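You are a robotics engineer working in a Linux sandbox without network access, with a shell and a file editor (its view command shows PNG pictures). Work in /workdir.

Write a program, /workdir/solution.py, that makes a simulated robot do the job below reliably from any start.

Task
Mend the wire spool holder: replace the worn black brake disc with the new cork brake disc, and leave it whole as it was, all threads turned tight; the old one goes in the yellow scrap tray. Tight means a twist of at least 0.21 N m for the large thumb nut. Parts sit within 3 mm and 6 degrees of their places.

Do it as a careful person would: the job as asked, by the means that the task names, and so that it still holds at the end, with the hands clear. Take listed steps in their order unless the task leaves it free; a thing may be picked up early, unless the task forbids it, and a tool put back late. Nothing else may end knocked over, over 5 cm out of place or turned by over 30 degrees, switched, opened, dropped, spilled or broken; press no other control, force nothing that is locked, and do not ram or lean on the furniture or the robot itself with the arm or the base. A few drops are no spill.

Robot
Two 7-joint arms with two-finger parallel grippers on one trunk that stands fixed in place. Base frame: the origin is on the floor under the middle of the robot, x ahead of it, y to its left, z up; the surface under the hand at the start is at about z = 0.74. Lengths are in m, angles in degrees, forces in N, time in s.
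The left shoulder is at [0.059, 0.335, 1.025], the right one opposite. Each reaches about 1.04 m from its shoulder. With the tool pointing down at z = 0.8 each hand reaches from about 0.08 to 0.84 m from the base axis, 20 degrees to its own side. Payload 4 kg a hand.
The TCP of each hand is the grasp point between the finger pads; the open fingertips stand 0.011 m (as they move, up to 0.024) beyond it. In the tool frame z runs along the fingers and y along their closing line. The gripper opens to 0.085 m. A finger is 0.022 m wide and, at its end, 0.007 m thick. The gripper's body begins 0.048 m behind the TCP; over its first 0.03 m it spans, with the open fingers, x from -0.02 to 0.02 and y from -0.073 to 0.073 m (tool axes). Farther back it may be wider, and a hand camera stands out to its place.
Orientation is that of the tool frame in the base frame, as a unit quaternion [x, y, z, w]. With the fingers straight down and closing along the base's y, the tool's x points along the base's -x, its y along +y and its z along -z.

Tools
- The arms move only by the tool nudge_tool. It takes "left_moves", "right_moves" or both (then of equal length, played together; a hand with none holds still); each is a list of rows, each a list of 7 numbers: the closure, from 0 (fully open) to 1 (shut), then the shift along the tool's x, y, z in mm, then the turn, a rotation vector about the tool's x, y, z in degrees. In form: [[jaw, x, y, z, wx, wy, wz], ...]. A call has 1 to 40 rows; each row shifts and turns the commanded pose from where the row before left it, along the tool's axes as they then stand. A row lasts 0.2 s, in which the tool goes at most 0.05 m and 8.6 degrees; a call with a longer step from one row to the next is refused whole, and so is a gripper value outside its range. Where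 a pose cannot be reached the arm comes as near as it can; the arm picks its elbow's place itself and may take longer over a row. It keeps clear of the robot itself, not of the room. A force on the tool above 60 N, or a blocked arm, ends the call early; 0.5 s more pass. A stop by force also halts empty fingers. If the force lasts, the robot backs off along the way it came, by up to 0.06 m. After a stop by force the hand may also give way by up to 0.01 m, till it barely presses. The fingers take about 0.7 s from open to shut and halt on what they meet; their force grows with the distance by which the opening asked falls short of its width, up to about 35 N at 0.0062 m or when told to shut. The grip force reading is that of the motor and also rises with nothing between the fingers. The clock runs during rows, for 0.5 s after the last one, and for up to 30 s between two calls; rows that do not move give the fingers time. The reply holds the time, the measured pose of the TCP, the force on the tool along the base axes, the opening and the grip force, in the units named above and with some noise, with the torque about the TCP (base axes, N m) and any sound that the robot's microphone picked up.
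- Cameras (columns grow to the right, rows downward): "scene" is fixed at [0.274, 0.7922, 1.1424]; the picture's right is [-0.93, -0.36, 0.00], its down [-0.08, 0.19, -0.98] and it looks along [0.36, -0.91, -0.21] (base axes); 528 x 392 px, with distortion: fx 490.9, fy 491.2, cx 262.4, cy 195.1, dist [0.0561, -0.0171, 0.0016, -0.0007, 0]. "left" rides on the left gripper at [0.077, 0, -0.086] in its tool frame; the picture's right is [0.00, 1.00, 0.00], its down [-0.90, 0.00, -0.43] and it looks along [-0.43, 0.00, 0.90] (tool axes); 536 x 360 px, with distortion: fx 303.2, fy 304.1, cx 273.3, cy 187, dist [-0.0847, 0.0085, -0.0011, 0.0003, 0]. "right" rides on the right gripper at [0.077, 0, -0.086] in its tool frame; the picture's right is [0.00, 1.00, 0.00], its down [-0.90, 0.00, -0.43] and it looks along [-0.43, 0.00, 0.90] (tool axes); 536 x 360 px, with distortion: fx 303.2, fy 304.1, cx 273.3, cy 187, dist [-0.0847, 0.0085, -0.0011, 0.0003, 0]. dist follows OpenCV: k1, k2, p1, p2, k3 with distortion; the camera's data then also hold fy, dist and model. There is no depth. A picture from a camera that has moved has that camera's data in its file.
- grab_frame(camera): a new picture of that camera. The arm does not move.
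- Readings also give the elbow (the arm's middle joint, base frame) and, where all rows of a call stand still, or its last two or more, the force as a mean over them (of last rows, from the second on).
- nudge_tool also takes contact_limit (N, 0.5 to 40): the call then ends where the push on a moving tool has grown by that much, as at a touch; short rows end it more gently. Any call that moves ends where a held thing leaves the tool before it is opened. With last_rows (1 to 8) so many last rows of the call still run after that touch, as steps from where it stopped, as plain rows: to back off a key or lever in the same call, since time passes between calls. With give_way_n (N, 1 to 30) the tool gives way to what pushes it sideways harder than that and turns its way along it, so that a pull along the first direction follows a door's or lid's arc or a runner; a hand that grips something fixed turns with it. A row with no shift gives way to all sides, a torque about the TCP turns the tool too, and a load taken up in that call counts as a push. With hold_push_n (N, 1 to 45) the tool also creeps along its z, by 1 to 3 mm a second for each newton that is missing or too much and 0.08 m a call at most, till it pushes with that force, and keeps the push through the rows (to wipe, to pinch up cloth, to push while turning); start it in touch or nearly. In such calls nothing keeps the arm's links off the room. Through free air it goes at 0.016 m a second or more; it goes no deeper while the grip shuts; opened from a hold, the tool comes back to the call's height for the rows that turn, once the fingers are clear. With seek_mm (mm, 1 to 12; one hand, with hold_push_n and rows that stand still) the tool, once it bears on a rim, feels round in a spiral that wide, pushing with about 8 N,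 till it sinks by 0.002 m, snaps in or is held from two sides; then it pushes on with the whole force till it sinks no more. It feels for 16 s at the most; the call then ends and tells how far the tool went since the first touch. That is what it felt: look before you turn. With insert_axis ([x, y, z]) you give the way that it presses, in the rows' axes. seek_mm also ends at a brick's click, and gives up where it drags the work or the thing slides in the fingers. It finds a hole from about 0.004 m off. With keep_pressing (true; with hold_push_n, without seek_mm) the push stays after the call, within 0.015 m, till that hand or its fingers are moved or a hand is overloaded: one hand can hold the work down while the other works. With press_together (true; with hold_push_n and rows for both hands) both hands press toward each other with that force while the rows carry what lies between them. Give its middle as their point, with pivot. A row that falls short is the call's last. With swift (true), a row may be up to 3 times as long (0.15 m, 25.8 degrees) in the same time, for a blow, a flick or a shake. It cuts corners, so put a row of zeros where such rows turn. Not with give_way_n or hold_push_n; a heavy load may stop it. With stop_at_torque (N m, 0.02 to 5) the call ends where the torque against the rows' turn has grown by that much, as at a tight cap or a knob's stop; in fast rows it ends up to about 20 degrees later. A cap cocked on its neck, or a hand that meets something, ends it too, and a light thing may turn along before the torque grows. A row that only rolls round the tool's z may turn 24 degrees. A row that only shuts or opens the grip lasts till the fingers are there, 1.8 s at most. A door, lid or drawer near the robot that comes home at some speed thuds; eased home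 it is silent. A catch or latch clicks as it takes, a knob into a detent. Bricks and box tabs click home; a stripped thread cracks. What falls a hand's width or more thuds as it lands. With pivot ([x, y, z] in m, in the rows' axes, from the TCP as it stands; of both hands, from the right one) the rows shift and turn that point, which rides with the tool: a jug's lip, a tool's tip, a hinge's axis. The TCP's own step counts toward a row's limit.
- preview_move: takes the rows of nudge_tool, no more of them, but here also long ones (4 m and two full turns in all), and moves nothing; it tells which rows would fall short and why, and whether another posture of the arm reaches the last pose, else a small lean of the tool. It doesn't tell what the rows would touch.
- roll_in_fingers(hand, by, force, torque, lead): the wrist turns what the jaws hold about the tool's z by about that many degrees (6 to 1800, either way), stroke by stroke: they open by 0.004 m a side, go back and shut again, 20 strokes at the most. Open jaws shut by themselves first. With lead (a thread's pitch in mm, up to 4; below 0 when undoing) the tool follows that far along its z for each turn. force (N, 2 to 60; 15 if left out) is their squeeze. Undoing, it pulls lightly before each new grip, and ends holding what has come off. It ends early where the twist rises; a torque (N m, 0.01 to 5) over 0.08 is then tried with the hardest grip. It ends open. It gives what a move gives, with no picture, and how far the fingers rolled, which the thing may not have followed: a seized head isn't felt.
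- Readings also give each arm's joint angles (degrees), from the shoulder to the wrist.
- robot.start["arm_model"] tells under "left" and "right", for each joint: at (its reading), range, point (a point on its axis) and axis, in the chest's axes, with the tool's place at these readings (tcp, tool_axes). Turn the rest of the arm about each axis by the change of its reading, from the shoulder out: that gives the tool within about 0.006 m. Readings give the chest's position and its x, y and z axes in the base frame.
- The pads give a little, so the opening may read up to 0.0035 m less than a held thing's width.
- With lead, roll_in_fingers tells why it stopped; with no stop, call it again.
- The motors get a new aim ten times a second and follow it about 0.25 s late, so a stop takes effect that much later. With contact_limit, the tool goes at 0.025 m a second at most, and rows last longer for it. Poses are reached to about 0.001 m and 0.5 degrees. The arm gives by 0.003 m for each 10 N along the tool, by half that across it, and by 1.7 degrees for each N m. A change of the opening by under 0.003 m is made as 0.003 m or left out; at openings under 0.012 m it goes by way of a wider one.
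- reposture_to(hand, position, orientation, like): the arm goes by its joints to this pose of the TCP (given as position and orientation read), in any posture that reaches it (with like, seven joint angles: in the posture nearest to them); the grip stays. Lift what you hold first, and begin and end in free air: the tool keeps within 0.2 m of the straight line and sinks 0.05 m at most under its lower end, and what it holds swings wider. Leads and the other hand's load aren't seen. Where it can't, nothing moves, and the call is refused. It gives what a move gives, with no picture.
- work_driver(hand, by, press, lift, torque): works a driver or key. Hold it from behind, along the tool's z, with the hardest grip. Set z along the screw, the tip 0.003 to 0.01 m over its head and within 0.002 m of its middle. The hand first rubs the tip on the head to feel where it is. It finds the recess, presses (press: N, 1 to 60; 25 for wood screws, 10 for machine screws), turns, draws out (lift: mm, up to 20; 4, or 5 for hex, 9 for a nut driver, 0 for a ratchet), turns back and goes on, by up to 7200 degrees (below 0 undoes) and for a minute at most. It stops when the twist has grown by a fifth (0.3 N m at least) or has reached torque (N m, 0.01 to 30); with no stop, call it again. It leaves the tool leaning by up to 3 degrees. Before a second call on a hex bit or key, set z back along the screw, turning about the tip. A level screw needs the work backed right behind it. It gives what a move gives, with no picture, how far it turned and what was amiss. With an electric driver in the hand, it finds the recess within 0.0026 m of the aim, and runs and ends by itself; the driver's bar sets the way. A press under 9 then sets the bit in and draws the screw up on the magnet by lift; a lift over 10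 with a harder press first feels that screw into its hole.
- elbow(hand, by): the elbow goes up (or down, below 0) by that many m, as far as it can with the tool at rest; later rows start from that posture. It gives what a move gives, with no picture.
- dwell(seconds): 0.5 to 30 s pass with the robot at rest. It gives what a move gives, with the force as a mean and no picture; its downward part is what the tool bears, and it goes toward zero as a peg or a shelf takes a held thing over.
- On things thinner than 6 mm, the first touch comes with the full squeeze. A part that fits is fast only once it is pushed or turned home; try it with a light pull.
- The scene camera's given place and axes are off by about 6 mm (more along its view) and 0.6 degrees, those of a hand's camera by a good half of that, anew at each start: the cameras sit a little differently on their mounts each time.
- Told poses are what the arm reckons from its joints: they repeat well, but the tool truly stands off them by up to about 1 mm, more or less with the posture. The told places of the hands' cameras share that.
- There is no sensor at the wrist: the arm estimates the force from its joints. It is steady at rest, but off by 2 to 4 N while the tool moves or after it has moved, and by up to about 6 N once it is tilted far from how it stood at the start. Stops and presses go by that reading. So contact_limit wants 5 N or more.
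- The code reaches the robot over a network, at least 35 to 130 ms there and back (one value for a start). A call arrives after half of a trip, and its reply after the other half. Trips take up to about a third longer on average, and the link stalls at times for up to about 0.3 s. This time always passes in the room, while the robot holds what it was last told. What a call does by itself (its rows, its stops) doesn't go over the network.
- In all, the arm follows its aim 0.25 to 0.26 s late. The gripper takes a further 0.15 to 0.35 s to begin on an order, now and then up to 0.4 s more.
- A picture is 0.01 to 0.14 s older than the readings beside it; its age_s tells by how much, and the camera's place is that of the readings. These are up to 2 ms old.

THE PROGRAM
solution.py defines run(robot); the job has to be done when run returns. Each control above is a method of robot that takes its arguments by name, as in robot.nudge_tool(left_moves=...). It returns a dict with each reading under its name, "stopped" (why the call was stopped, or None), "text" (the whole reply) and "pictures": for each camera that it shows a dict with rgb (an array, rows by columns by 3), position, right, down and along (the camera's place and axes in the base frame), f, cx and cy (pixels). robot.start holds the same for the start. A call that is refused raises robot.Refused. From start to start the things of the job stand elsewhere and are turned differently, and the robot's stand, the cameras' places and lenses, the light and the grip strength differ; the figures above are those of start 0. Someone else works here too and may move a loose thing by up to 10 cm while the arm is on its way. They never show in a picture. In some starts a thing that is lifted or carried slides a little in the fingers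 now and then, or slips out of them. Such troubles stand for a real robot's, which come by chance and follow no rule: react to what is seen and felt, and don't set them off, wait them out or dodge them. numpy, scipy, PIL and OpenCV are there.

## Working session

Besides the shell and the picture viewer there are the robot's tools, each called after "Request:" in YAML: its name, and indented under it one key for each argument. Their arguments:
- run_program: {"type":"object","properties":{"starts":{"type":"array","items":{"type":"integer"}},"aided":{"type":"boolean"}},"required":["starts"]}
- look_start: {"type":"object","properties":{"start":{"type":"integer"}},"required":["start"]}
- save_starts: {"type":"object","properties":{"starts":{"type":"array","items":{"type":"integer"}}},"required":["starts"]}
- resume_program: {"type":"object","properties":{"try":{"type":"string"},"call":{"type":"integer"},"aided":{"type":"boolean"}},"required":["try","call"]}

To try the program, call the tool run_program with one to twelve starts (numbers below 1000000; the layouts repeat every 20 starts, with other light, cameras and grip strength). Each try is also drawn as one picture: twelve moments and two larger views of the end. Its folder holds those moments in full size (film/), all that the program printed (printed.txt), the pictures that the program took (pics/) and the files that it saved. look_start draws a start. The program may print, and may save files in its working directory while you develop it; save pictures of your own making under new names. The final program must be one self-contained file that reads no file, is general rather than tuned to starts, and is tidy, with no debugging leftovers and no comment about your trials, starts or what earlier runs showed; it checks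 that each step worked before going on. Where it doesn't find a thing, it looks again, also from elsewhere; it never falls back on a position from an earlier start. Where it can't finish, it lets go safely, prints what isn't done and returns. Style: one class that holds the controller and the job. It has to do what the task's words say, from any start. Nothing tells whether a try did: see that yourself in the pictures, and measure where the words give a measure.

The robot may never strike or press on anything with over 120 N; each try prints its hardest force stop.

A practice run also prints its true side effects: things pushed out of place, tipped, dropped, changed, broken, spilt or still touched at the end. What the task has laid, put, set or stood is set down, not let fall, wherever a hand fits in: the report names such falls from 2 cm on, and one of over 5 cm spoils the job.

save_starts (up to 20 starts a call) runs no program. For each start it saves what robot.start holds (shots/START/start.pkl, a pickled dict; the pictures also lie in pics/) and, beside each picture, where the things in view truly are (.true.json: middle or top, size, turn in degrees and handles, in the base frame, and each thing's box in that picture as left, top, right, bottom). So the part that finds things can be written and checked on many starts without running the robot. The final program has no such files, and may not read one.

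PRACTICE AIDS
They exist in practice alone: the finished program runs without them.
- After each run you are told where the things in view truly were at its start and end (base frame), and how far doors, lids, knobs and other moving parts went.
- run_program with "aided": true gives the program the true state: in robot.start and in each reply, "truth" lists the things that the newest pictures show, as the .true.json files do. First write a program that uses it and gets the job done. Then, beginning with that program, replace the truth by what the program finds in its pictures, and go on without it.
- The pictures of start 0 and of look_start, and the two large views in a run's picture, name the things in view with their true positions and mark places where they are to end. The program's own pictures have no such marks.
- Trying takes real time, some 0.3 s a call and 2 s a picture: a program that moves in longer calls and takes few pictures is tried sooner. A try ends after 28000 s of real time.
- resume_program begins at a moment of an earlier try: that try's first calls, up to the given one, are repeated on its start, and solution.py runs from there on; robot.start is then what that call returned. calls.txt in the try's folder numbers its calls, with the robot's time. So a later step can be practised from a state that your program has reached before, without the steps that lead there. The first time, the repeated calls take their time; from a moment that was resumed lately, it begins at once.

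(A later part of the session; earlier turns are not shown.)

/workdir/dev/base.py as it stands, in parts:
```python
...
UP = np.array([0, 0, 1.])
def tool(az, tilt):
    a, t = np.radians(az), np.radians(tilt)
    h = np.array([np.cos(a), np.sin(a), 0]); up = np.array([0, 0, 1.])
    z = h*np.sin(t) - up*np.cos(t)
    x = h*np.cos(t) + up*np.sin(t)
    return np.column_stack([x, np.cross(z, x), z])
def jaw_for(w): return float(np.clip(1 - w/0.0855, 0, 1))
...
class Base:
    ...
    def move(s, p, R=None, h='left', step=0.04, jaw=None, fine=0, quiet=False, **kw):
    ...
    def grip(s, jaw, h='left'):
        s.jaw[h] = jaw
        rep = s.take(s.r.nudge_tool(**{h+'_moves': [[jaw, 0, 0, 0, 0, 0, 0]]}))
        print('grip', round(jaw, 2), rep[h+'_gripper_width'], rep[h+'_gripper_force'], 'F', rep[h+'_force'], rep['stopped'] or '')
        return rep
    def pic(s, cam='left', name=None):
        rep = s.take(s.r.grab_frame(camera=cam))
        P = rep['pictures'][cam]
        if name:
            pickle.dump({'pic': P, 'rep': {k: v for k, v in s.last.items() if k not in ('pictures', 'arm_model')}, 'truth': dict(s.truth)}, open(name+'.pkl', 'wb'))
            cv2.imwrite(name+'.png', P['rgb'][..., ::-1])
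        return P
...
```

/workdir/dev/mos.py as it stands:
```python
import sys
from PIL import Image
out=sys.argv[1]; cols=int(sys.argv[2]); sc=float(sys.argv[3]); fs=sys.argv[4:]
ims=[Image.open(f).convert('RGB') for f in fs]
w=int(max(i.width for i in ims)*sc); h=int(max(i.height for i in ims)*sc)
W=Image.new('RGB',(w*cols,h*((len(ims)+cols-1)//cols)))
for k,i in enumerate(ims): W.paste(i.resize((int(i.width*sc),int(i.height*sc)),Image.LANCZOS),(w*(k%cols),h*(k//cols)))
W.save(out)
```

Request:
run_program:
  starts: [0]
  aided: true

```text
start 0: the program ran to its end; ended at 338 s after 216 calls; force stops 0; side effects: none; picture: runs/006_start0/film.png
truly, at the start (base frame, m): spool holder foot middle [0.534, 0.094, 0.831], turned -75.0 degrees; cork brake disc middle [0.707, 0.181, 0.756], turned -54.0 degrees; brass carrier plate middle [0.534, 0.094, 0.8], turned -75.0 degrees; small blue spool middle [0.534, 0.094, 0.831], turned -75.0 degrees; red clamp collar middle [0.534, 0.094, 0.864], turned -75.0 degrees; brake spring middle [0.534, 0.094, 0.882], turned -75.0 degrees; large thumb nut middle [0.534, 0.094, 0.9], turned -75.0 degrees; worn black brake disc middle [0.534, 0.094, 0.792], turned -75.0 degrees; scrap tray top [0.587, -0.069, 0.756], turned -89.0 degrees; spool holder board middle [0.583, 0.121, 0.746], turned -89.0 degrees
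truly, at the end (base frame, m): spool holder foot middle [0.534, 0.094, 0.831], turned -75.0 degrees; cork brake disc middle [0.534, 0.094, 0.792], turned -52.0 degrees; brass carrier plate middle [0.534, 0.093, 0.8], turned -75.0 degrees; small blue spool middle [0.533, 0.094, 0.831], turned -75.0 degrees; red clamp collar middle [0.535, 0.094, 0.864], turned -75.0 degrees; brake spring middle [0.533, 0.095, 0.882], turned -68.0 degrees; worn black brake disc middle [0.52, 0.25, 0.756], turned -75.0 degrees; scrap tray top [0.587, -0.069, 0.756], turned -89.0 degrees; spool holder board middle [0.583, 0.121, 0.746], turned -89.0 degrees; yellow scrap tray middle [0.587, -0.069, 0.764], turned -89.0 degrees; spool holder leaflet middle [0.909, 0.041, 0.873], turned -95.0 degrees
 0.831] -75.0 0 [0.805, 0.857]
===== red clamp collar
    red clamp collar [0.7, 0.48, 0.759] -75.0 0 [0.752, 0.766]
mv [0.7    0.48   0.7762] e [-0.2 -0.1  0.1] 0.4 F [-0.6, -0.8, 0.9] w 0.0541  [-27  68 -39  52  38  70  85] 287.2
grip 1 0.0369 34.5 F [-0.6, -1.0, 0.9] 
mv [0.534  0.094  0.9402] e [0.5 0.2 0.1] 0.2 F [-0.4, -0.4, 0.2] w 0.0369  [  3  42 -44  77  29  73  42] 294.2
    red clamp collar [0.534, 0.094, 0.923] -75.0 1 [0.916, 0.93]
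mv [0.534  0.094  0.8752] e [ 0.8 -0.1  6.3] 0.2 F [-0.5, 0.2, 2.2] w 0.0369 stopped in row 14 (left hand): the force on the tool changed by as much as was asked; the commanded pose now lies on the row's line, as far along as the tool got [  4  46 -42  82  32  65  40] 297.8
    red clamp collar [0.535, 0.094, 0.864] -75.0 0 [0.857, 0.871]
grip 0.37 0.0541 0.1 F [-0.2, -0.4, 1.2] 
    red clamp collar [0.535, 0.094, 0.864] -75.0 0 [0.857, 0.871]
===== brake spring
    brake spring [0.471, 0.4, 0.763] -68.0 0 [0.752, 0.774]
mv [0.471  0.4    0.7787] e [ 0.1 -0.4 -0.3] 0.2 F [-0.4, -0.7, 0.0] w 0.0359  [-34  44 -35 111  40  38  63] 307.7
grip 1 0.0185 34.7 F [-0.3, -0.5, 0.1] 
mv [0.534  0.094  0.9427] e [-0.3  0.5 -0.1] 0.3 F [-0.3, -1.5, -0.7] w 0.0185  [  3  42 -44  76  29  73  42] 315.0
    brake spring [0.533, 0.095, 0.927] -68.0 0 [0.916, 0.938]
mv [0.534  0.094  0.8917] e [-0.8 -0.3  6. ] 0.3 F [-0.3, 0.4, 1.2] w 0.0185 stopped in row 11 (left hand): the force on the tool changed by as much as was asked; the commanded pose now lies on the row's line, as far along as the tool got [  4  44 -42  81  30  67  41] 318.1
    brake spring [0.533, 0.094, 0.882] -68.0 0 [0.871, 0.893]
grip 0.58 0.0356 0.1 F [-0.8, 0.5, 0.6] 
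    brake spring [0.533, 0.095, 0.882] -68.0 0 [0.871, 0.893]
===== large thumb nut
    large thumb nut [0.478, 0.425, 0.759] -112.0 0 [0.752, 0.766]
mv [0.478  0.425  0.7778] e [0.8 0.8 0.7] 0.2 F [0.1, -0.5, -0.7] w 0.0476  [-36  44 -34 108  39  39  68] 328.2
grip 1 0.0 27.1 F [0.5, -0.4, -0.5] 
mv [0.534  0.094  0.9418] e [ 0.1  0.4 -0.2] 0.2 F [0.1, 0.3, 0.4] w 0.0  [  4  41 -42  77  28  72  43] 335.8
    large thumb nut [0.478, 0.397, 0.759] -106.0 0 [0.752, 0.766]
mv [0.534  0.094  0.9158] e [ 0.3  0.6 17.8] 0.1 F [0.1, -0.1, 1.7] w 0.0 stopped in row 7 (left hand): the force on the tool changed by as much as was asked; the commanded pose now lies on the row's line, as far along as the tool got [  4  42 -42  78  28  71  43] 337.9
    large thumb nut [0.478, 0.397, 0.759] -106.0 0 [0.752, 0.766]
```

```bash
cd /workdir; cat runs/006_start0/printed.txt | cut -c1-190
```

```text
mv [ 0.4  -0.35  1.15] e [ 0.  -0.4  0.2] 0.0 F [-0.2, -0.1, -0.1] w 0.0853  [-54   9 -60  82   8  93 175] 3.8
mv [0.534 0.094 0.97 ] e [0.1 0.7 1.1] 0.3 F [-1.2, -1.7, -0.1] w 0.0429  [  9  37 -32  74  20  75 139] 6.3
mv [0.534 0.094 0.919] e [-0.4  0.   0. ] 0.4 F [-1.4, -0.5, -1.6] w 0.0429  [  9  40 -32  79  22  67 137] 10.1
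  n [0.5335, 0.0944, 0.9189] F [-1.3, 0.9, -1.6] T [-0.07, -0.13, 0.05] w 0.0307 34.5 [  9  40 -32  79  22  67 137] 11.8 
  n [0.5336, 0.0948, 0.9199] F [-0.7, 1.9, -1.7] T [0.01, -0.12, 0.02] w 0.0307 34.8 [ 62  52  74  82 -50  82 -99] 17.1 
  n [0.5336, 0.0946, 0.9201] F [-1.5, -0.7, -0.5] T [0.21, -0.27, 0.01] w 0.0432 0.1 [ -6  54 -69  79  50  80 117] 22.6 
    large thumb nut [0.534, 0.094, 0.901] -144.0 0 [0.894, 0.908]
  n [0.5335, 0.0945, 0.9204] F [-1.7, -0.3, -0.5] T [0.3, -0.28, 0.02] w 0.0317 35.3 [ -5  54 -68  79  50  80 117] 23.8 
  n [0.5338, 0.095, 0.9213] F [-0.5, 2.6, 0.4] T [-0.04, 0.04, 0.0] w 0.0317 35.1 [  61   50   70   81  -47   80 -101] 28.9 
  n [0.5335, 0.0938, 0.9212] F [-1.3, -0.2, 0.3] T [0.11, -0.05, 0.09] w 0.0429 0.1 [ -6  55 -70  78  51  82 117] 34.4 
    large thumb nut [0.534, 0.094, 0.902] 147.0 0 [0.895, 0.909]
  n [0.5338, 0.0945, 0.9215] F [0.1, -0.6, 0.7] T [0.16, 0.16, 0.09] w 0.032 34.8 [ -6  54 -70  78  51  82 117] 35.6 
  n [0.5337, 0.0946, 0.9225] F [0.2, 3.2, -2.7] T [-0.12, -0.04, -0.08] w 0.032 35.4 [ 62  52  74  82 -50  82 -99] 40.7 
  n [0.5342, 0.0941, 0.9233] F [0.1, -0.6, -0.5] T [0.11, 0.04, 0.07] w 0.0429 0.1 [ -6  54 -69  78  50  80 118] 46.7 
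    large thumb nut [0.534, 0.094, 0.903] 77.0 0 [0.896, 0.91]
  n [0.5341, 0.0946, 0.9229] F [0.7, 0.8, 0.0] T [0.18, 0.14, 0.06] w 0.0312 35.5 [ -5  54 -69  78  50  80 118] 48.4 
  n [0.5338, 0.0946, 0.9237] F [0.0, 1.7, 0.1] T [-0.11, -0.16, 0.02] w 0.0307 35.1 [ 63  55  78  81 -53  86 -97] 53.5 
  n [0.5342, 0.0943, 0.9248] F [-1.1, -0.4, -1.3] T [0.11, -0.22, 0.07] w 0.0432 0.0 [ -7  56 -74  78  54  84 115] 58.6 
    large thumb nut [0.534, 0.094, 0.904] 6.0 0 [0.897, 0.911]
  n [0.5338, 0.0946, 0.9243] F [-0.3, 0.2, 0.0] T [-0.02, -0.16, 0.02] w 0.0317 35.5 [ -7  56 -74  78  54  83 115] 60.6 
  n [0.5336, 0.0948, 0.9251] F [-0.7, 3.2, -1.6] T [0.18, -0.21, -0.16] w 0.0317 34.9 [  61   51   72   81  -48   81 -100] 65.7 
  n [0.5341, 0.0944, 0.9256] F [0.1, -0.1, -0.1] T [0.02, -0.02, 0.01] w 0.0429 0.0 [ -6  56 -74  78  54  84 115] 70.9 
    large thumb nut [0.534, 0.094, 0.905] -63.0 0 [0.898, 0.912]
  n [0.534, 0.0945, 0.926] F [2.5, 0.9, 1.8] T [0.02, -0.03, -0.1] w 0.032 34.7 [ -6  56 -74  78  54  84 115] 72.1 
  n [0.5336, 0.0947, 0.9269] F [1.3, 0.6, 0.3] T [0.02, 0.14, 0.1] w 0.032 34.9 [  61   51   71   81  -48   82 -100] 77.2 
  n [0.5337, 0.0938, 0.9269] F [0.5, -0.6, -0.7] T [0.19, -0.12, -0.02] w 0.0429 0.0 [ -6  56 -74  78  54  84 115] 82.5 
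    large thumb nut [0.534, 0.094, 0.906] -133.0 0 [0.899, 0.913]
  n [0.5339, 0.0944, 0.9265] F [0.0, 0.6, 0.6] T [0.13, -0.19, -0.03] w 0.0312 35.0 [ -6  56 -74  78  54  84 115] 83.7 
  n [0.5333, 0.0945, 0.9276] F [2.1, 1.8, -4.0] T [0.26, 0.02, 0.02] w 0.0307 34.5 [ 63  55  80  81 -54  87 -97] 88.6 
  n [0.5341, 0.0939, 0.9283] F [-0.9, -1.5, 0.2] T [0.26, -0.04, -0.08] w 0.0432 0.1 [ -7  58 -78  78  57  86 114] 94.7 
    large thumb nut [0.534, 0.094, 0.907] 157.0 0 [0.9, 0.914]
  n [0.5336, 0.0943, 0.9283] F [-1.8, 0.7, 0.7] T [0.28, -0.04, -0.05] w 0.0317 34.6 [ -7  58 -78  78  56  87 114] 96.7 
  n [0.5332, 0.0942, 0.9291] F [0.6, 0.4, 0.0] T [0.12, 0.1, 0.07] w 0.0317 34.4 [ 63  54  78  81 -52  86 -97] 101.6 
  n [0.5332, 0.094, 0.9332] F [0.1, -0.5, -0.2] T [0.1, 0.08, 0.06] w 0.0317 34.4 [ 63  54  78  81 -52  86 -98] 103.0 
    large thumb nut [0.534, 0.093, 0.912] 87.0 0 [0.905, 0.919]
mv [0.5332 0.094  0.9632] e [0.6 0.2 0.6] 0.0 F [-0.3, -1.1, -1.1] w 0.0317  [ 63  52  79  77 -50  89 -99] 104.4
  n [0.5341, 0.0946, 0.9634] F [-1.3, -1.5, -0.8] T [0.11, -0.11, 0.08] w 0.0317 34.9 [  5  39 -40  75  25  75 -10] 106.9 
mv [0.47 0.48 0.95] e [ 2.4 -1.3 -0.4] 0.4 F [-0.9, 0.0, 0.1] w 0.0317  [-57  36 -59  95  33  69  80] 110.2
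mv [0.47  0.48  0.785] e [ 0.  -0.4  0.9] 0.4 F [0.4, 0.2, -1.1] w 0.0317  [-50  49 -46 106  48  47  68] 113.7
mv [0.47  0.48  0.765] e [ 0.1  0.1 15.5] 0.4 F [0.4, 0.3, 0.9] w 0.0317 stopped in row 3 (left hand): the force on the tool changed by as much as was asked; the commanded pose now lies on t
grip 0.42 0.0497 0.0 F [0.4, 0.3, 0.6] 
mv [0.47 0.48 0.85] e [-0.4 -0.3  0.2] 0.1 F [-0.9, -0.6, 0.4] w 0.0497  [-53  43 -52 104  41  55  74] 117.2
    large thumb nut [0.47, 0.48, 0.759] -113.0 0 [0.752, 0.766]
===== brake spring
grip 1 0.0185 34.9 F [-0.3, -0.7, -0.3] 
    brake spring [0.534, 0.094, 0.936] -68.0 0 [0.925, 0.947]
mv [0.47   0.4    0.7717] e [1.1 0.7 7. ] 0.4 F [0.6, -0.9, 0.5] w 0.0185 stopped in row 4 (left hand): the force on the tool changed by as much as was asked; the commanded pose now lies on 
grip 0.58 0.0356 0.1 F [0.6, -0.9, 0.1] 
    brake spring [0.471, 0.4, 0.763] -68.0 0 [0.752, 0.774]
===== red clamp collar
grip 1 0.0369 34.4 F [-0.2, -0.1, 0.4] 
    red clamp collar [0.533, 0.093, 0.932] -75.0 0 [0.925, 0.939]
mv [0.7    0.48   0.7692] e [-0.8 -0.2  6. ] 0.5 F [-0.4, -1.1, 1.1] w 0.0364 stopped in row 5 (left hand): the force on the tool changed by as much as was asked; the commanded pose now lies
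grip 0.37 0.0536 0.1 F [-0.6, -1.3, 0.9] 
    red clamp collar [0.7, 0.48, 0.759] -75.0 0 [0.752, 0.766]
===== small blue spool
grip 1 0.052 35.0 F [1.1, -0.4, 0.6] 
    small blue spool [0.534, 0.094, 0.951] -75.0 0 [0.925, 0.977]
mv [0.7    0.36   0.8067] e [-0.3  0.1  7.5] 0.1 F [-0.4, -1.2, -2.0] w 0.052 stopped in row 5 (left hand): the force on the tool changed by as much as was asked; the commanded pose now lies
grip 0.18 0.0699 0.0 F [-1.1, -0.7, 0.2] 
    small blue spool [0.7, 0.36, 0.778] -75.0 0 [0.752, 0.804]
===== brass carrier plate
grip 1 0.052 34.6 F [0.8, -2.0, -1.2] 
    brass carrier plate [0.533, 0.093, 0.929] -75.0 0 [0.924, 0.933]
mv [0.58   0.3678 0.7668] e [-0.6 -0.4  7.6] 0.3 F [-0.5, -2.3, 0.5] w 0.052 stopped in row 4 (left hand): the force on the tool changed by as much as was asked; the commanded pose now lies 
grip 0.18 0.0697 0.1 F [-0.3, -2.3, 0.5] 
    brass carrier plate [0.58, 0.359, 0.756] -75.0 0 [0.752, 0.761]
===== worn black brake disc
grip 1 0.0484 34.2 F [0.2, -1.4, -0.7] 
    worn black brake disc [0.533, 0.094, 0.929] -75.0 0 [0.925, 0.933]
mv [0.52   0.2585 0.7673] e [-0.5 -0.3  7.2] 0.3 F [1.0, -1.1, 1.3] w 0.0484 stopped in row 5 (left hand): the force on the tool changed by as much as was asked; the commanded pose now lies 
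grip 0.23 0.066 0.0 F [1.2, -1.4, 0.8] 
    worn black brake disc [0.52, 0.25, 0.756] -75.0 0 [0.752, 0.76]
===== cork brake disc
    cork brake disc [0.707, 0.181, 0.756] -54.0 0 [0.752, 0.76]
mv [0.707  0.1895 0.7743] e [-0.4 -0.3 -0.4] 0.4 F [0.9, -1.6, -0.1] w 0.066  [-29  88 -64  51  12  65  96] 219.7
grip 1 0.0497 34.6 F [1.1, -1.6, -0.1] 
mv [0.534  0.1025 0.9383] e [-0.2 -0.2 -0.2] 0.3 F [0.1, -1.8, -0.1] w 0.0497  [-40  63 -71  98   5  40  80] 225.8
    cork brake disc [0.534, 0.094, 0.92] -54.0 1 [0.916, 0.924]
mv [0.534  0.1025 0.8043] e [-0.3  0.9  5.8] 0.2 F [0.8, -3.6, 1.9] w 0.0497 stopped in row 27 (left hand): the force on the tool changed by as much as was asked; the commanded pose now lies
    cork brake disc [0.534, 0.094, 0.792] -53.0 0 [0.788, 0.796]
grip 0.23 0.066 0.0 F [0.2, -3.6, 0.0] 
    cork brake disc [0.534, 0.094, 0.792] -52.0 0 [0.788, 0.796]
===== brass carrier plate
    brass carrier plate [0.58, 0.36, 0.756] -75.0 0 [0.752, 0.761]
mv [0.58   0.3678 0.7738] e [ 0.   0.3 -0.5] 0.2 F [0.6, -1.7, -0.1] w 0.0699  [-55  85 -64  70  16  68 103] 240.8
grip 1 0.052 34.4 F [1.0, -0.8, -1.0] 
mv [0.534  0.1018 0.9378] e [ 0.  -0.4 -0.2] 0.2 F [0.5, -1.7, -1.7] w 0.052  [-40  63 -71  98   5  40  80] 248.2
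    brass carrier plate [0.534, 0.094, 0.921] -75.0 0 [0.916, 0.925]
mv [0.534  0.1018 0.8118] e [ 0.1 -0.9  5.9] 0.4 F [0.2, -1.6, 1.7] w 0.052 stopped in row 26 (left hand): the force on the tool changed by as much as was asked; the commanded pose now lies 
    brass carrier plate [0.534, 0.093, 0.801] -75.0 0 [0.796, 0.805]
grip 0.18 0.0697 0.1 F [0.3, -2.0, 1.3] 
    brass carrier plate [0.534, 0.093, 0.8] -75.0 0 [0.796, 0.805]
===== small blue spool
    small blue spool [0.7, 0.36, 0.778] -75.0 0 [0.752, 0.804]
mv [0.7    0.36   0.8137] e [ 0.2 -0.4  1.3] 0.5 F [-0.7, -0.4, -0.1] w 0.0697  [-18  63 -39  57  37  71  74] 264.1
grip 1 0.052 34.2 F [0.0, -1.2, 0.5] 
mv [0.534  0.094  0.9777] e [-0.3  0.7  0. ] 0.4 F [-1.3, -1.2, -3.2] w 0.052  [  3  40 -45  73  27  78  44] 271.7
    small blue spool [0.533, 0.094, 0.935] -75.0 0 [0.909, 0.961]
mv [0.534  0.094  0.8607] e [-0.3 -0.5 12.7] 0.3 F [-0.4, 0.7, -1.3] w 0.052 stopped in row 24 (left hand): the force on the tool changed by as much as was asked; the commanded pose now lies
    small blue spool [0.533, 0.094, 0.831] -75.0 0 [0.805, 0.857]
grip 0.18 0.0699 0.2 F [-0.9, 0.4, 0.9] 
    small blue spool [0.533, 0.094, 0.831] -75.0 0 [0.805, 0.857]
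===== red clamp collar
    red clamp collar [0.7, 0.48, 0.759] -75.0 0 [0.752, 0.766]
mv [0.7    0.48   0.7762] e [-0.2 -0.1  0.1] 0.4 F [-0.6, -0.8, 0.9] w 0.0541  [-27  68 -39  52  38  70  85] 287.2
grip 1 0.0369 34.5 F [-0.6, -1.0, 0.9] 
mv [0.534  0.094  0.9402] e [0.5 0.2 0.1] 0.2 F [-0.4, -0.4, 0.2] w 0.0369  [  3  42 -44  77  29  73  42] 294.2
    red clamp collar [0.534, 0.094, 0.923] -75.0 1 [0.916, 0.93]
mv [0.534  0.094  0.8752] e [ 0.8 -0.1  6.3] 0.2 F [-0.5, 0.2, 2.2] w 0.0369 stopped in row 14 (left hand): the force on the tool changed by as much as was asked; the commanded pose now lies
    red clamp collar [0.535, 0.094, 0.864] -75.0 0 [0.857, 0.871]
grip 0.37 0.0541 0.1 F [-0.2, -0.4, 1.2] 
    red clamp collar [0.535, 0.094, 0.864] -75.0 0 [0.857, 0.871]
===== brake spring
    brake spring [0.471, 0.4, 0.763] -68.0 0 [0.752, 0.774]
mv [0.471  0.4    0.7787] e [ 0.1 -0.4 -0.3] 0.2 F [-0.4, -0.7, 0.0] w 0.0359  [-34  44 -35 111  40  38  63] 307.7
grip 1 0.0185 34.7 F [-0.3, -0.5, 0.1] 
mv [0.534  0.094  0.9427] e [-0.3  0.5 -0.1] 0.3 F [-0.3, -1.5, -0.7] w 0.0185  [  3  42 -44  76  29  73  42] 315.0
    brake spring [0.533, 0.095, 0.927] -68.0 0 [0.916, 0.938]
mv [0.534  0.094  0.8917] e [-0.8 -0.3  6. ] 0.3 F [-0.3, 0.4, 1.2] w 0.0185 stopped in row 11 (left hand): the force on the tool changed by as much as was asked; the commanded pose now lies
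    brake spring [0.533, 0.094, 0.882] -68.0 0 [0.871, 0.893]
grip 0.58 0.0356 0.1 F [-0.8, 0.5, 0.6] 
    brake spring [0.533, 0.095, 0.882] -68.0 0 [0.871, 0.893]
===== large thumb nut
    large thumb nut [0.478, 0.425, 0.759] -112.0 0 [0.752, 0.766]
mv [0.478  0.425  0.7778] e [0.8 0.8 0.7] 0.2 F [0.1, -0.5, -0.7] w 0.0476  [-36  44 -34 108  39  39  68] 328.2
grip 1 0.0 27.1 F [0.5, -0.4, -0.5] 
mv [0.534  0.094  0.9418] e [ 0.1  0.4 -0.2] 0.2 F [0.1, 0.3, 0.4] w 0.0  [  4  41 -42  77  28  72  43] 335.8
    large thumb nut [0.478, 0.397, 0.759] -106.0 0 [0.752, 0.766]
mv [0.534  0.094  0.9158] e [ 0.3  0.6 17.8] 0.1 F [0.1, -0.1, 1.7] w 0.0 stopped in row 7 (left hand): the force on the tool changed by as much as was asked; the commanded pose now lies on 
    large thumb nut [0.478, 0.397, 0.759] -106.0 0 [0.752, 0.766]
```

```bash
cd /workdir; cat > dev/e5.py <<'EOF'
def run(robot):
    b = Base(robot)
    c = np.array(b.truth['large thumb nut']['centre'])*[1, 1, 0]
    bd = np.array([0.621, 0.204, 0])
    RV = tool(-90, 0); RT = tool(-90, 55)
    # surroundings
    b.move([0.5, 0.5, 1.15], tool(-90, -25))
    b.pic('left', 's1')
    # hand from the side
    b.move([0.55, 0.25, 1.0], tool(180, 0))
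    b.move([0.55, -0.05, 1.03], tool(90, 64.5), h='right')
    b.pic('right', 's2')
    b.move([0.55, 0.25, 1.0], RV)
    b.pic('right', 's3')
    b.grip(jaw_for(0.03))
    b.pic('right', 's4')
    b.move([0.45, -0.3, 1.15], tool(90, 10), h='right')
    s = np.array([0.55, 0.45, 0])
    b.move(s + 0.80*UP, RV)
    for w in (0.085, 0.07, 0.06, 0.05, 0.037, 0.03, 0.018, 0.0):
        b.move(s + 0.783*UP, jaw=jaw_for(w), quiet=True)
        b.grip(jaw_for(w))
        rep = b.move(s + 0.755*UP, step=0.002, contact_limit=5, quiet=True)
        print('V', rep['left_gripper_width'], rep['left_position'][2]-0.752, rep['left_force'])
    b.move(s + 0.85*UP)
    s = np.array([0.55, 0.38, 0])
    for t in (55, 45, -45):
        b.move(s + 0.85*UP, tool(-90, t))
        for w in (0.066, 0.05):
            b.move(s + 0.783*UP, jaw=jaw_for(w), quiet=True)
            b.grip(jaw_for(w))
            rep = b.move(s + 0.755*UP, step=0.002, contact_limit=5, quiet=True)
            print('T', t, rep['left_gripper_width'], rep['left_position'][2]-0.752, rep['left_force'], rep['left_joint angles'], rep['left_elbow'])
        b.pic('scene', 's5_%d' % t)
        b.move(s + 0.85*UP)
        s = np.array([0.55, 0.45, 0])
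EOF
cat dev/base.py dev/e5.py > solution.py
```

```text
(no output)
```

Request:
run_program:
  starts: [7]
  aided: true

```text
start 7: the program ran to its end; ended at 88 s after 63 calls; force stops 0; side effects: none; picture: runs/007_start7/film.png
truly, at the start (base frame, m): spool holder foot middle [0.683, 0.238, 0.831], turned -76.0 degrees; cork brake disc middle [0.531, 0.283, 0.756], turned 51.0 degrees; brass carrier plate middle [0.683, 0.238, 0.8], turned -76.0 degrees; small blue spool middle [0.683, 0.238, 0.831], turned -76.0 degrees; red clamp collar middle [0.683, 0.238, 0.864], turned -76.0 degrees; brake spring middle [0.683, 0.238, 0.882], turned -76.0 degrees; large thumb nut middle [0.683, 0.238, 0.9], turned -76.0 degrees; worn black brake disc middle [0.683, 0.238, 0.792], turned -76.0 degrees; scrap tray top [0.633, 0.015, 0.756], turned -87.0 degrees; yellow scrap tray middle [0.633, 0.015, 0.764], turned -87.0 degrees; spool holder board middle [0.621, 0.204, 0.746], turned -87.0 degrees
truly, at the end (base frame, m): spool holder foot middle [0.683, 0.238, 0.831], turned -76.0 degrees; cork brake disc middle [0.531, 0.283, 0.756], turned 51.0 degrees; small blue spool middle [0.683, 0.238, 0.831], turned -76.0 degrees; red clamp collar middle [0.683, 0.238, 0.864], turned -76.0 degrees; brake spring middle [0.683, 0.238, 0.882], turned -76.0 degrees; large thumb nut middle [0.683, 0.238, 0.9], turned -76.0 degrees; scrap tray top [0.633, 0.015, 0.756], turned -87.0 degrees; spool holder board middle [0.621, 0.204, 0.746], turned -87.0 degrees; address label middle [0.669, 0.855, 0.816], turned -90.0 degrees; label feeder middle [0.722, 0.855, 0.777], turned -90.0 degrees
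truly, parts that move: brown mailer right inner wall turns from 90 (shut) to 0 (open) degrees: -0 at the start, -0 to -0 on the way, -0 at the end
0 F [-0.6, 0.1, 0.0] w 0.0295  [138 -51 136  94  43  53  72] 18.8
grip 0.01 0.0845 0.0 F [-1.7, -1.3, 0.8] 
V 0.0847 0.011099999999999999 [-0.8, -0.3, 1.0]
grip 0.18 0.0696 0.1 F [-0.5, 0.0, -1.8] 
V 0.0696 0.01629999999999998 [-1.3, 0.0, 0.9]
grip 0.3 0.0595 0.0 F [-0.3, 0.1, -1.5] 
V 0.0595 0.019000000000000017 [-1.2, 0.2, 0.7]
grip 0.42 0.0497 0.0 F [-0.8, -0.2, -0.3] 
V 0.0497 0.021100000000000008 [-0.5, -0.3, 1.1]
grip 0.57 0.0367 0.1 F [-0.3, 0.7, -0.7] 
V 0.0367 0.022599999999999953 [-0.7, -0.1, 0.5]
grip 0.65 0.0295 0.1 F [-0.8, 0.2, -1.2] 
V 0.0295 0.023399999999999976 [-0.9, -0.1, 0.7]
grip 0.79 0.0175 0.1 F [0.3, -0.3, -1.5] 
V 0.0175 0.02410000000000001 [-0.7, 0.2, 0.1]
grip 1.0 0.0 26.1 F [-1.2, -0.1, -0.9] 
V 0.0 0.023699999999999943 [-0.6, -0.9, 1.1]
mv [0.55 0.45 0.85] e [0.  0.  0.8] 0.2 F [-0.9, 1.0, -1.1] w 0.0  [135 -48 129  92  42  61  72] 53.5
mv [0.55 0.38 0.85] e [0.1 0.1 0.4] 0.1 F [-2.0, 1.2, -2.6] w 0.0  [116 -79 110  79  17  72  98] 55.5
grip 0.23 0.0653 0.0 F [-1.3, -0.5, -1.5] 
T 55 0.0655 0.01880000000000004 [-0.7, -0.3, -0.8] [117.2, -85.9, 113.8, 77.6, 20.5, 68.2, 102.5] [0.265, 0.6959, 1.0611]
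grip 0.42 0.0497 0.1 F [-0.1, 1.0, -2.6] 
T 55 0.0497 0.02100000000000002 [-0.3, -0.2, -0.8] [117.1, -85.9, 113.3, 77.7, 20.8, 68.4, 102.1] [0.2639, 0.697, 1.0601]
mv [0.55 0.38 0.85] e [-0.3  0.2  0.4] 0.3 F [-0.6, 1.9, -1.8] w 0.0497  [116 -79 110  79  17  72  98] 64.9
mv [0.55 0.45 0.85] e [-0.4 -0.2  0.7] 0.3 F [-1.1, 0.5, -1.5] w 0.0497  [115 -74 111  74  22  77  98] 65.8
grip 0.23 0.0653 0.0 F [-1.8, 0.0, -1.3] 
T 45 0.0655 0.01990000000000003 [-1.3, 0.7, 0.3] [116.0, -80.7, 115.1, 74.3, 25.5, 71.5, 101.7] [0.2539, 0.696, 1.099]
grip 0.42 0.0497 0.0 F [-1.2, 0.0, -1.9] 
T 45 0.0497 0.022499999999999964 [-0.9, 0.5, -0.5] [115.9, -80.7, 114.7, 74.2, 25.8, 71.9, 101.4] [0.2539, 0.696, 1.0991]
mv [0.55 0.45 0.85] e [-0.7 -0.1  0.3] 0.2 F [-1.2, -0.6, -1.4] w 0.0497  [115 -74 111  74  22  77  98] 75.2
mv [0.55 0.45 0.85] e [0.3 0.  0.7] 0.4 F [-0.4, -0.1, -0.6] w 0.0497  [166 -53 142  96  74  82  32] 78.1
grip 0.23 0.0655 0.0 F [0.0, -1.6, 0.9] 
T -45 0.0655 0.020199999999999996 [-1.4, -1.1, 0.7] [164.0, -64.4, 137.8, 96.3, 82.9, 84.9, 23.3] [0.428, 0.418, 1.2101]
grip 0.42 0.0497 0.1 F [-0.3, -1.8, -0.3] 
T -45 0.0497 0.022800000000000042 [-0.6, -1.4, 1.4] [163.7, -64.3, 137.3, 96.3, 83.0, 85.3, 23.5] [0.427, 0.4198, 1.2109]
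mv [0.55 0.45 0.85] e [-1.3  0.8 -0.1] 0.3 F [0.9, -1.0, -0.6] w 0.0497  [162 -56 133  97  78  88  30] 87.9
```

```bash
cd /workdir; grep -E '^(V|T) ' runs/007_start7/printed.txt | cut -c1-190; python3 dev/mos.py v/m0.png 3 1.1 runs/007_start7/s[1234].png runs/007_start7/s5_55.png runs/007_start7/s5_-45.png
```

```text
V 0.0847 0.011099999999999999 [-0.8, -0.3, 1.0]
V 0.0696 0.01629999999999998 [-1.3, 0.0, 0.9]
V 0.0595 0.019000000000000017 [-1.2, 0.2, 0.7]
V 0.0497 0.021100000000000008 [-0.5, -0.3, 1.1]
V 0.0367 0.022599999999999953 [-0.7, -0.1, 0.5]
V 0.0295 0.023399999999999976 [-0.9, -0.1, 0.7]
V 0.0175 0.02410000000000001 [-0.7, 0.2, 0.1]
V 0.0 0.023699999999999943 [-0.6, -0.9, 1.1]
T 55 0.0655 0.01880000000000004 [-0.7, -0.3, -0.8] [117.2, -85.9, 113.8, 77.6, 20.5, 68.2, 102.5] [0.265, 0.6959, 1.0611]
T 55 0.0497 0.02100000000000002 [-0.3, -0.2, -0.8] [117.1, -85.9, 113.3, 77.7, 20.8, 68.4, 102.1] [0.2639, 0.697, 1.0601]
T 45 0.0655 0.01990000000000003 [-1.3, 0.7, 0.3] [116.0, -80.7, 115.1, 74.3, 25.5, 71.5, 101.7] [0.2539, 0.696, 1.099]
T 45 0.0497 0.022499999999999964 [-0.9, 0.5, -0.5] [115.9, -80.7, 114.7, 74.2, 25.8, 71.9, 101.4] [0.2539, 0.696, 1.0991]
T -45 0.0655 0.020199999999999996 [-1.4, -1.1, 0.7] [164.0, -64.4, 137.8, 96.3, 82.9, 84.9, 23.3] [0.428, 0.418, 1.2101]
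T -45 0.0497 0.022800000000000042 [-0.6, -1.4, 1.4] [163.7, -64.3, 137.3, 96.3, 83.0, 85.3, 23.5] [0.427, 0.4198, 1.2109]
```

View /workdir/v/m0.png

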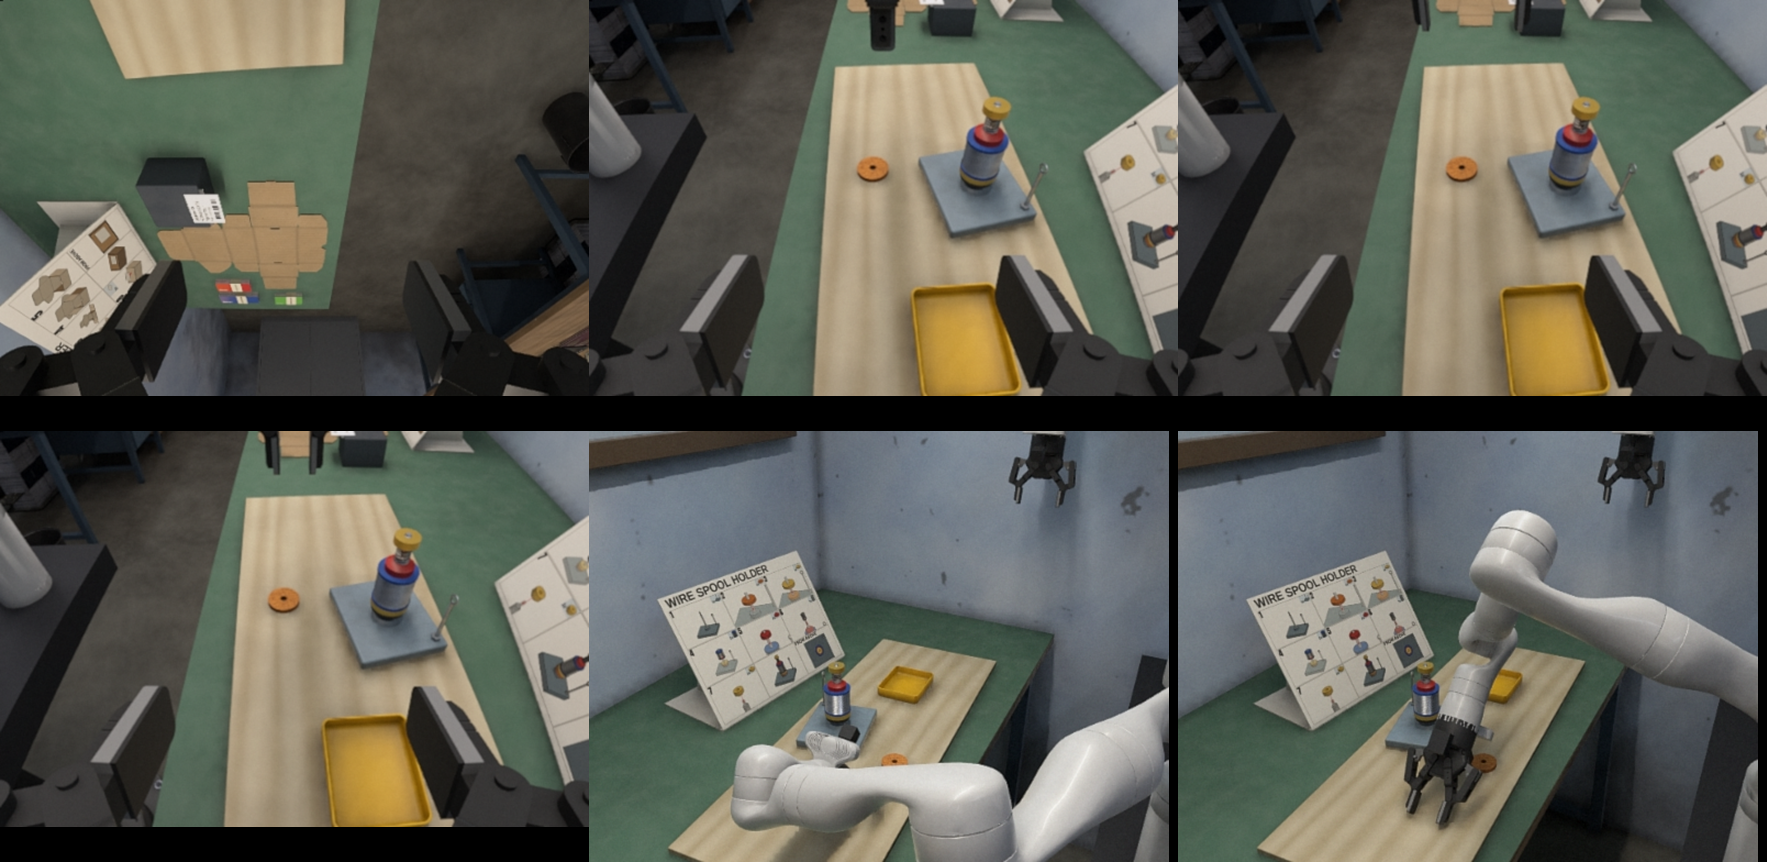

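```bash
cd /workdir; cat > dev/hand.py <<'EOF'
import pickle, numpy as np, cv2
from scipy.spatial.transform import Rotation as Rot
def proj(P, X):
    M = np.array([P['right'], P['down'], P['along']]); q = (X-P['position'])@M.T
    K = np.array([[P['f'],0,P['cx']],[0,P['fy'],P['cy']],[0,0,1]])
    return cv2.projectPoints(q.reshape(-1,3), np.zeros(3), np.zeros(3), K, np.array(P['dist']))[0].reshape(-1,2)
out=[]
best=[]
for s in range(24):
    d = pickle.load(open(f'shots/{s}/start.pkl','rb')); P=d['pictures']['scene']
    p=np.array(d['left_position']); R=Rot.from_quat(d['left_orientation']).as_matrix()
    v=p-P['position']; u=proj(P,(p-0.2*R[:,2])[None])[0]
    best.append((abs(v@R[:,0])/np.linalg.norm(v), s, u, np.linalg.norm(v)))
best=[b for b in sorted(best) if b[2][1]>0][:3]
print(best)
for _,s,_,_ in best:
    d = pickle.load(open(f'shots/{s}/start.pkl','rb')); P=d['pictures']['scene']
    p=np.array(d['left_position']); R=Rot.from_quat(d['left_orientation']).as_matrix()
    k=7; c=proj(P,(p-0.09*R[:,2])[None])[0]
    im=cv2.resize(np.clip(P['rgb'][...,::-1]*1.8,0,255).astype(np.uint8),None,fx=k,fy=k,interpolation=cv2.INTER_CUBIC)
    for x in np.arange(-0.1,0.121,0.02):
        a=proj(P,p+np.array([[x,0,0.02],[x,0,-0.22]])@R.T); cv2.line(im,*[tuple(((q+.5)*k).astype(int)) for q in a],(0,0,255) if abs(x)<1e-6 else (0,200,0),1)
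    for z in np.arange(-0.22,0.021,0.02):
        a=proj(P,p+np.array([[-.1,0,z],[.12,0,z]])@R.T); cv2.line(im,*[tuple(((q+.5)*k).astype(int)) for q in a],(0,0,255) if abs(z)<1e-6 or abs(z+.1)<1e-6 else (0,200,0),1)
    im=cv2.copyMakeBorder(im,600,600,600,600,0); x,y=(c*k+600).astype(int)
    out.append(im[y-450:y+450,x-330:x+330])
cv2.imwrite('v/m0.png',np.hstack(out))
EOF
python3 dev/hand.py
```

```text
[(np.float64(0.04818358958704489), 22, array([326.41110105,  51.67226977]), np.float64(1.430402824381999)), (np.float64(0.29417553209687314), 12, array([292.84066926,  87.71394377]), np.float64(1.3746894485664753)), (np.float64(0.30242132829113955), 3, array([317.94908744,  23.01992636]), np.float64(1.0620944025838757))]
```

View /workdir/v/m0.png

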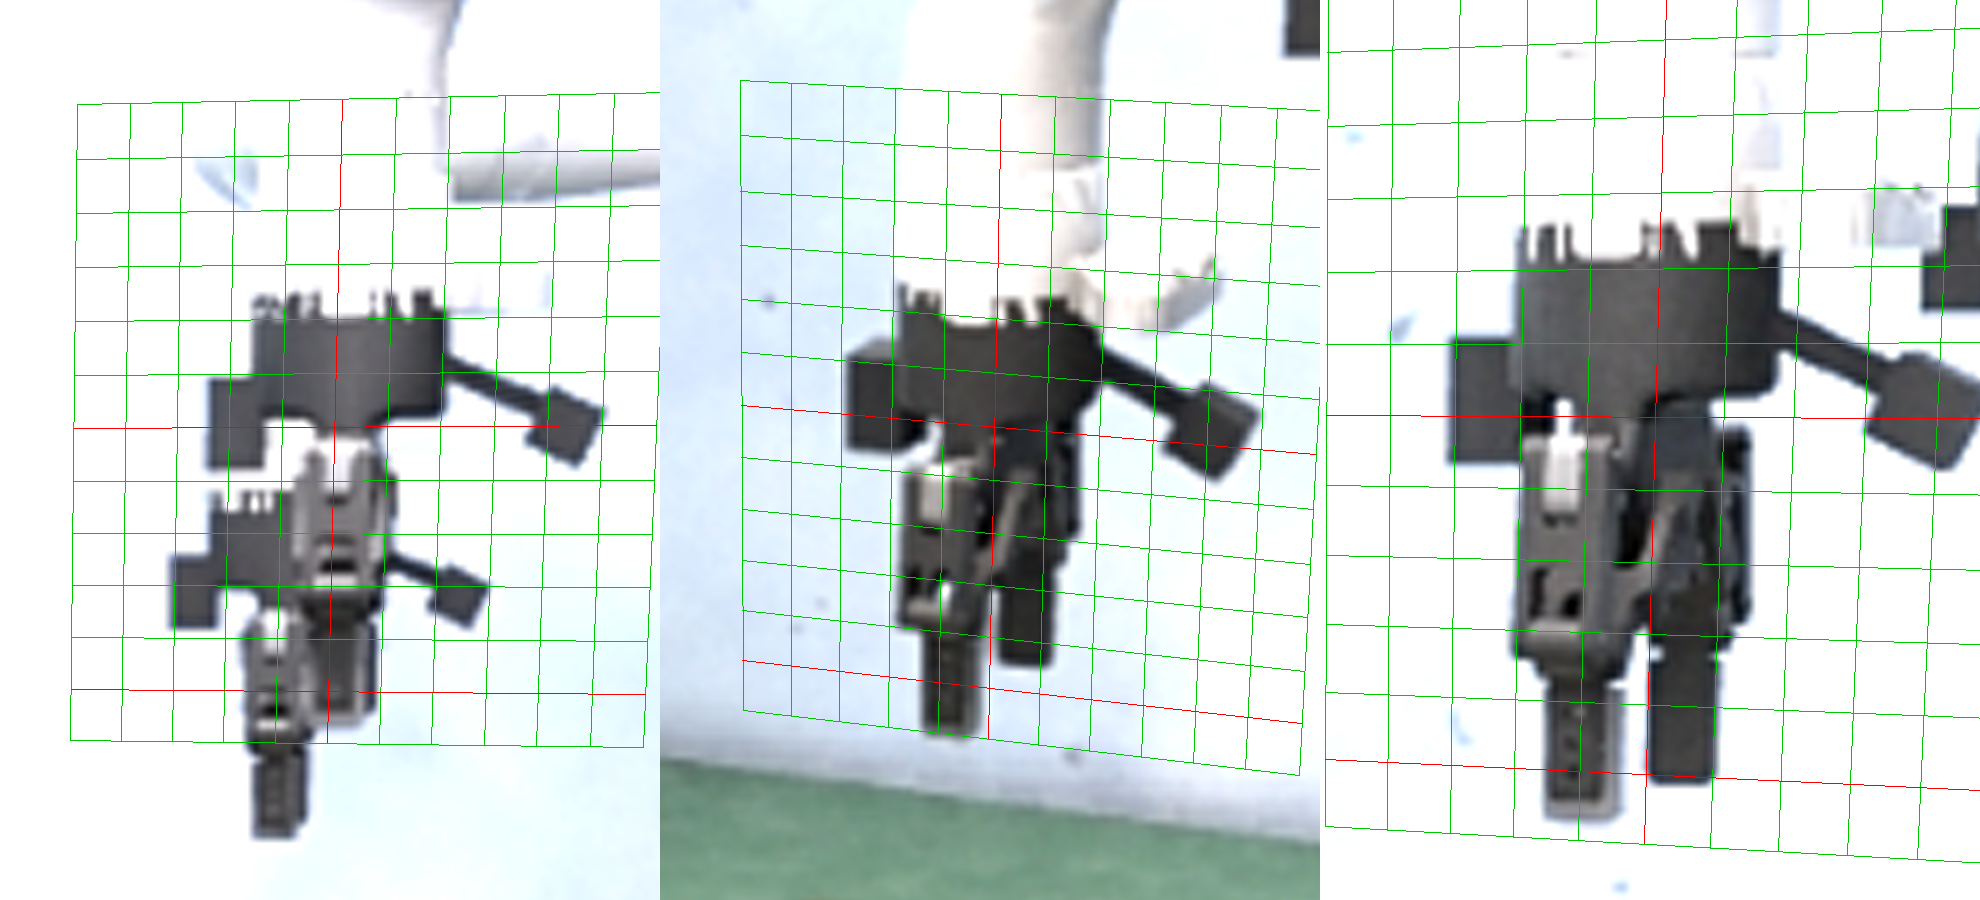

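```bash
cd /workdir; cat > dev/top.py <<'EOF'
import pickle, numpy as np, cv2, json
def proj(P, X):
    M = np.array([P['right'], P['down'], P['along']]); q = (X-P['position'])@M.T
    x=q[...,0]/q[...,2]; y=q[...,1]/q[...,2]; k1,k2,p1,p2,k3=P['dist']; r=x*x+y*y; d=1+k1*r+k2*r*r
    u=np.stack([P['f']*(x*d+2*p1*x*y+p2*(r+2*x*x))+P['cx'],P['fy']*(y*d+p1*(r+2*y*y)+2*p2*x*y)+P['cy']],-1)
    u[(q[...,2]<0)|(r>2)]=-10
    return u
out=[]
for s in (0,7,12,17,8,11):
    d = pickle.load(open(f'shots/{s}/start.pkl','rb')); P=d['pictures']['right']
    xs,ys=np.meshgrid(np.arange(1.1,-.1,-.003),np.arange(.5,-.9,-.003),indexing='ij')
    u=proj(P,np.stack([xs,ys,xs*0+.74],-1)).astype(np.float32)
    im=cv2.remap(P['rgb'][...,::-1],u[...,0],u[...,1],cv2.INTER_LINEAR)
    for y in (0,-.2,-.4,-.6): cv2.line(im,(int((.5-y)/.003),0),(int((.5-y)/.003),400),(0,0,255),1)
    for x in (.2,.4,.6,.8): cv2.line(im,(0,int((1.1-x)/.003)),(500,int((1.1-x)/.003)),(0,0,255),1)
    out.append(im)
cv2.imwrite('v/m0.png',np.vstack([np.hstack(out[:3]),np.hstack(out[3:])]))
for s in range(24):
    d = pickle.load(open(f'shots/{s}/start.pkl','rb')); print(s, np.round(d['left_joint angles']), np.round(d['right_position'],2), np.round(d['right_elbow'],2), np.round(d['left_orientation'],2))
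EOF
python3 dev/top.py
```

```text
0 [ -7.  12. -36.  79.   7.  92. 152.] [ 0.37 -0.09  1.18] [ 0.13 -0.28  1.44] [-0.  1.  0.  0.]
1 [ -7.  11. -33.  86.   6.  85. 153.] [ 0.43 -0.16  1.15] [ 0.17 -0.33  1.43] [0. 1. 0. 0.]
2 [ 27.   4.  -5.  74.   0. 102. 148.] [ 0.35 -0.14  1.18] [ 0.09 -0.32  1.44] [0. 1. 0. 0.]
3 [ -8.  16. -42.  78.  11.  90. 146.] [ 0.36 -0.11  1.16] [ 0.11 -0.3   1.44] [0. 1. 0. 0.]
4 [ 31.   4.  -2.  77.   0.  99. 148.] [ 0.42 -0.19  1.13] [ 0.16 -0.37  1.43] [-0.  1.  0. -0.]
5 [  6.   0.  -4.  81.   0.  98. 170.] [ 0.37 -0.06  1.18] [ 0.14 -0.27  1.43] [0. 1. 0. 0.]
6 [-45.  18. -85.  74.  19. 104. 145.] [ 0.44 -0.15  1.13] [ 0.19 -0.34  1.43] [ 0.  1. -0. -0.]
7 [119. -26.  89.  87.  26.  93. 152.] [ 0.38 -0.03  1.07] [ 0.16 -0.25  1.43] [0. 1. 0. 0.]
8 [ -3.   9. -26.  82.   4.  90. 157.] [ 0.41 -0.21  1.14] [ 0.14 -0.38  1.44] [-0.  1. -0. -0.]
9 [ 28.   3.  -4.  76.   0. 101. 149.] [ 0.36 -0.09  1.16] [ 0.12 -0.29  1.44] [0. 1. 0. 0.]
10 [  20.   18.   43.   77.  -12.   89. -159.] [ 0.45 -0.1   1.11] [ 0.2  -0.3   1.42] [0. 1. 0. 0.]
11 [ 33.   4.   0.  80.   0.  97. 148.] [ 0.41 -0.21  1.11] [ 0.17 -0.42  1.42] [0. 1. 0. 0.]
12 [-56.  29. -88.  88.  29.  90. 149.] [ 0.37 -0.06  1.19] [ 0.14 -0.27  1.43] [0. 1. 0. 0.]
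13 [ -8.  12. -36.  74.   7.  96. 153.] [ 0.36 -0.12  1.17] [ 0.1  -0.31  1.44] [0. 1. 0. 0.]
14 [-47.  16. -80.  84.  16.  93. 148.] [ 0.45 -0.1   1.07] [ 0.21 -0.3   1.42] [0. 1. 0. 0.]
15 [-35.  20. -76.  82.  19.  93. 141.] [ 0.43 -0.16  1.13] [ 0.17 -0.34  1.43] [0. 1. 0. 0.]
16 [  33.   24.   67.   75.  -22.   95. -150.] [ 0.37 -0.06  1.14] [ 0.14 -0.27  1.43] [-0.  1.  0.  0.]
17 [-47.  13. -58.  81.  11.  92. 170.] [ 0.46 -0.06  1.11] [ 0.21 -0.26  1.41] [0. 1. 0. 0.]
18 [-10.  12. -38.  78.   7.  93. 153.] [ 0.36 -0.09  1.15] [ 0.12 -0.29  1.44] [-0.  1.  0. -0.]
19 [114. -19.  80.  93.  18.  90. 146.] [ 0.45 -0.11  1.11] [ 0.2  -0.31  1.42] [ 0.  1.  0. -0.]
20 [  4.   2.  -8.  86.   0.  92. 167.] [ 0.43 -0.16  1.14] [ 0.17 -0.34  1.43] [-0.  1.  0.  0.]
21 [ 27.  -0.  -2.  80.   0. 100. 151.] [ 0.37 -0.07  1.17] [ 0.13 -0.28  1.44] [0. 1. 0. 0.]
22 [-26.  13. -58.  76.  11.  97. 151.] [ 0.45 -0.1   1.1 ] [ 0.2  -0.3   1.42] [ 0.  1. -0.  0.]
23 [  7.  10. -17.  81.   3.  89. 156.] [ 0.45 -0.12  1.14] [ 0.19 -0.31  1.42] [-0.  1. -0.  0.]
```

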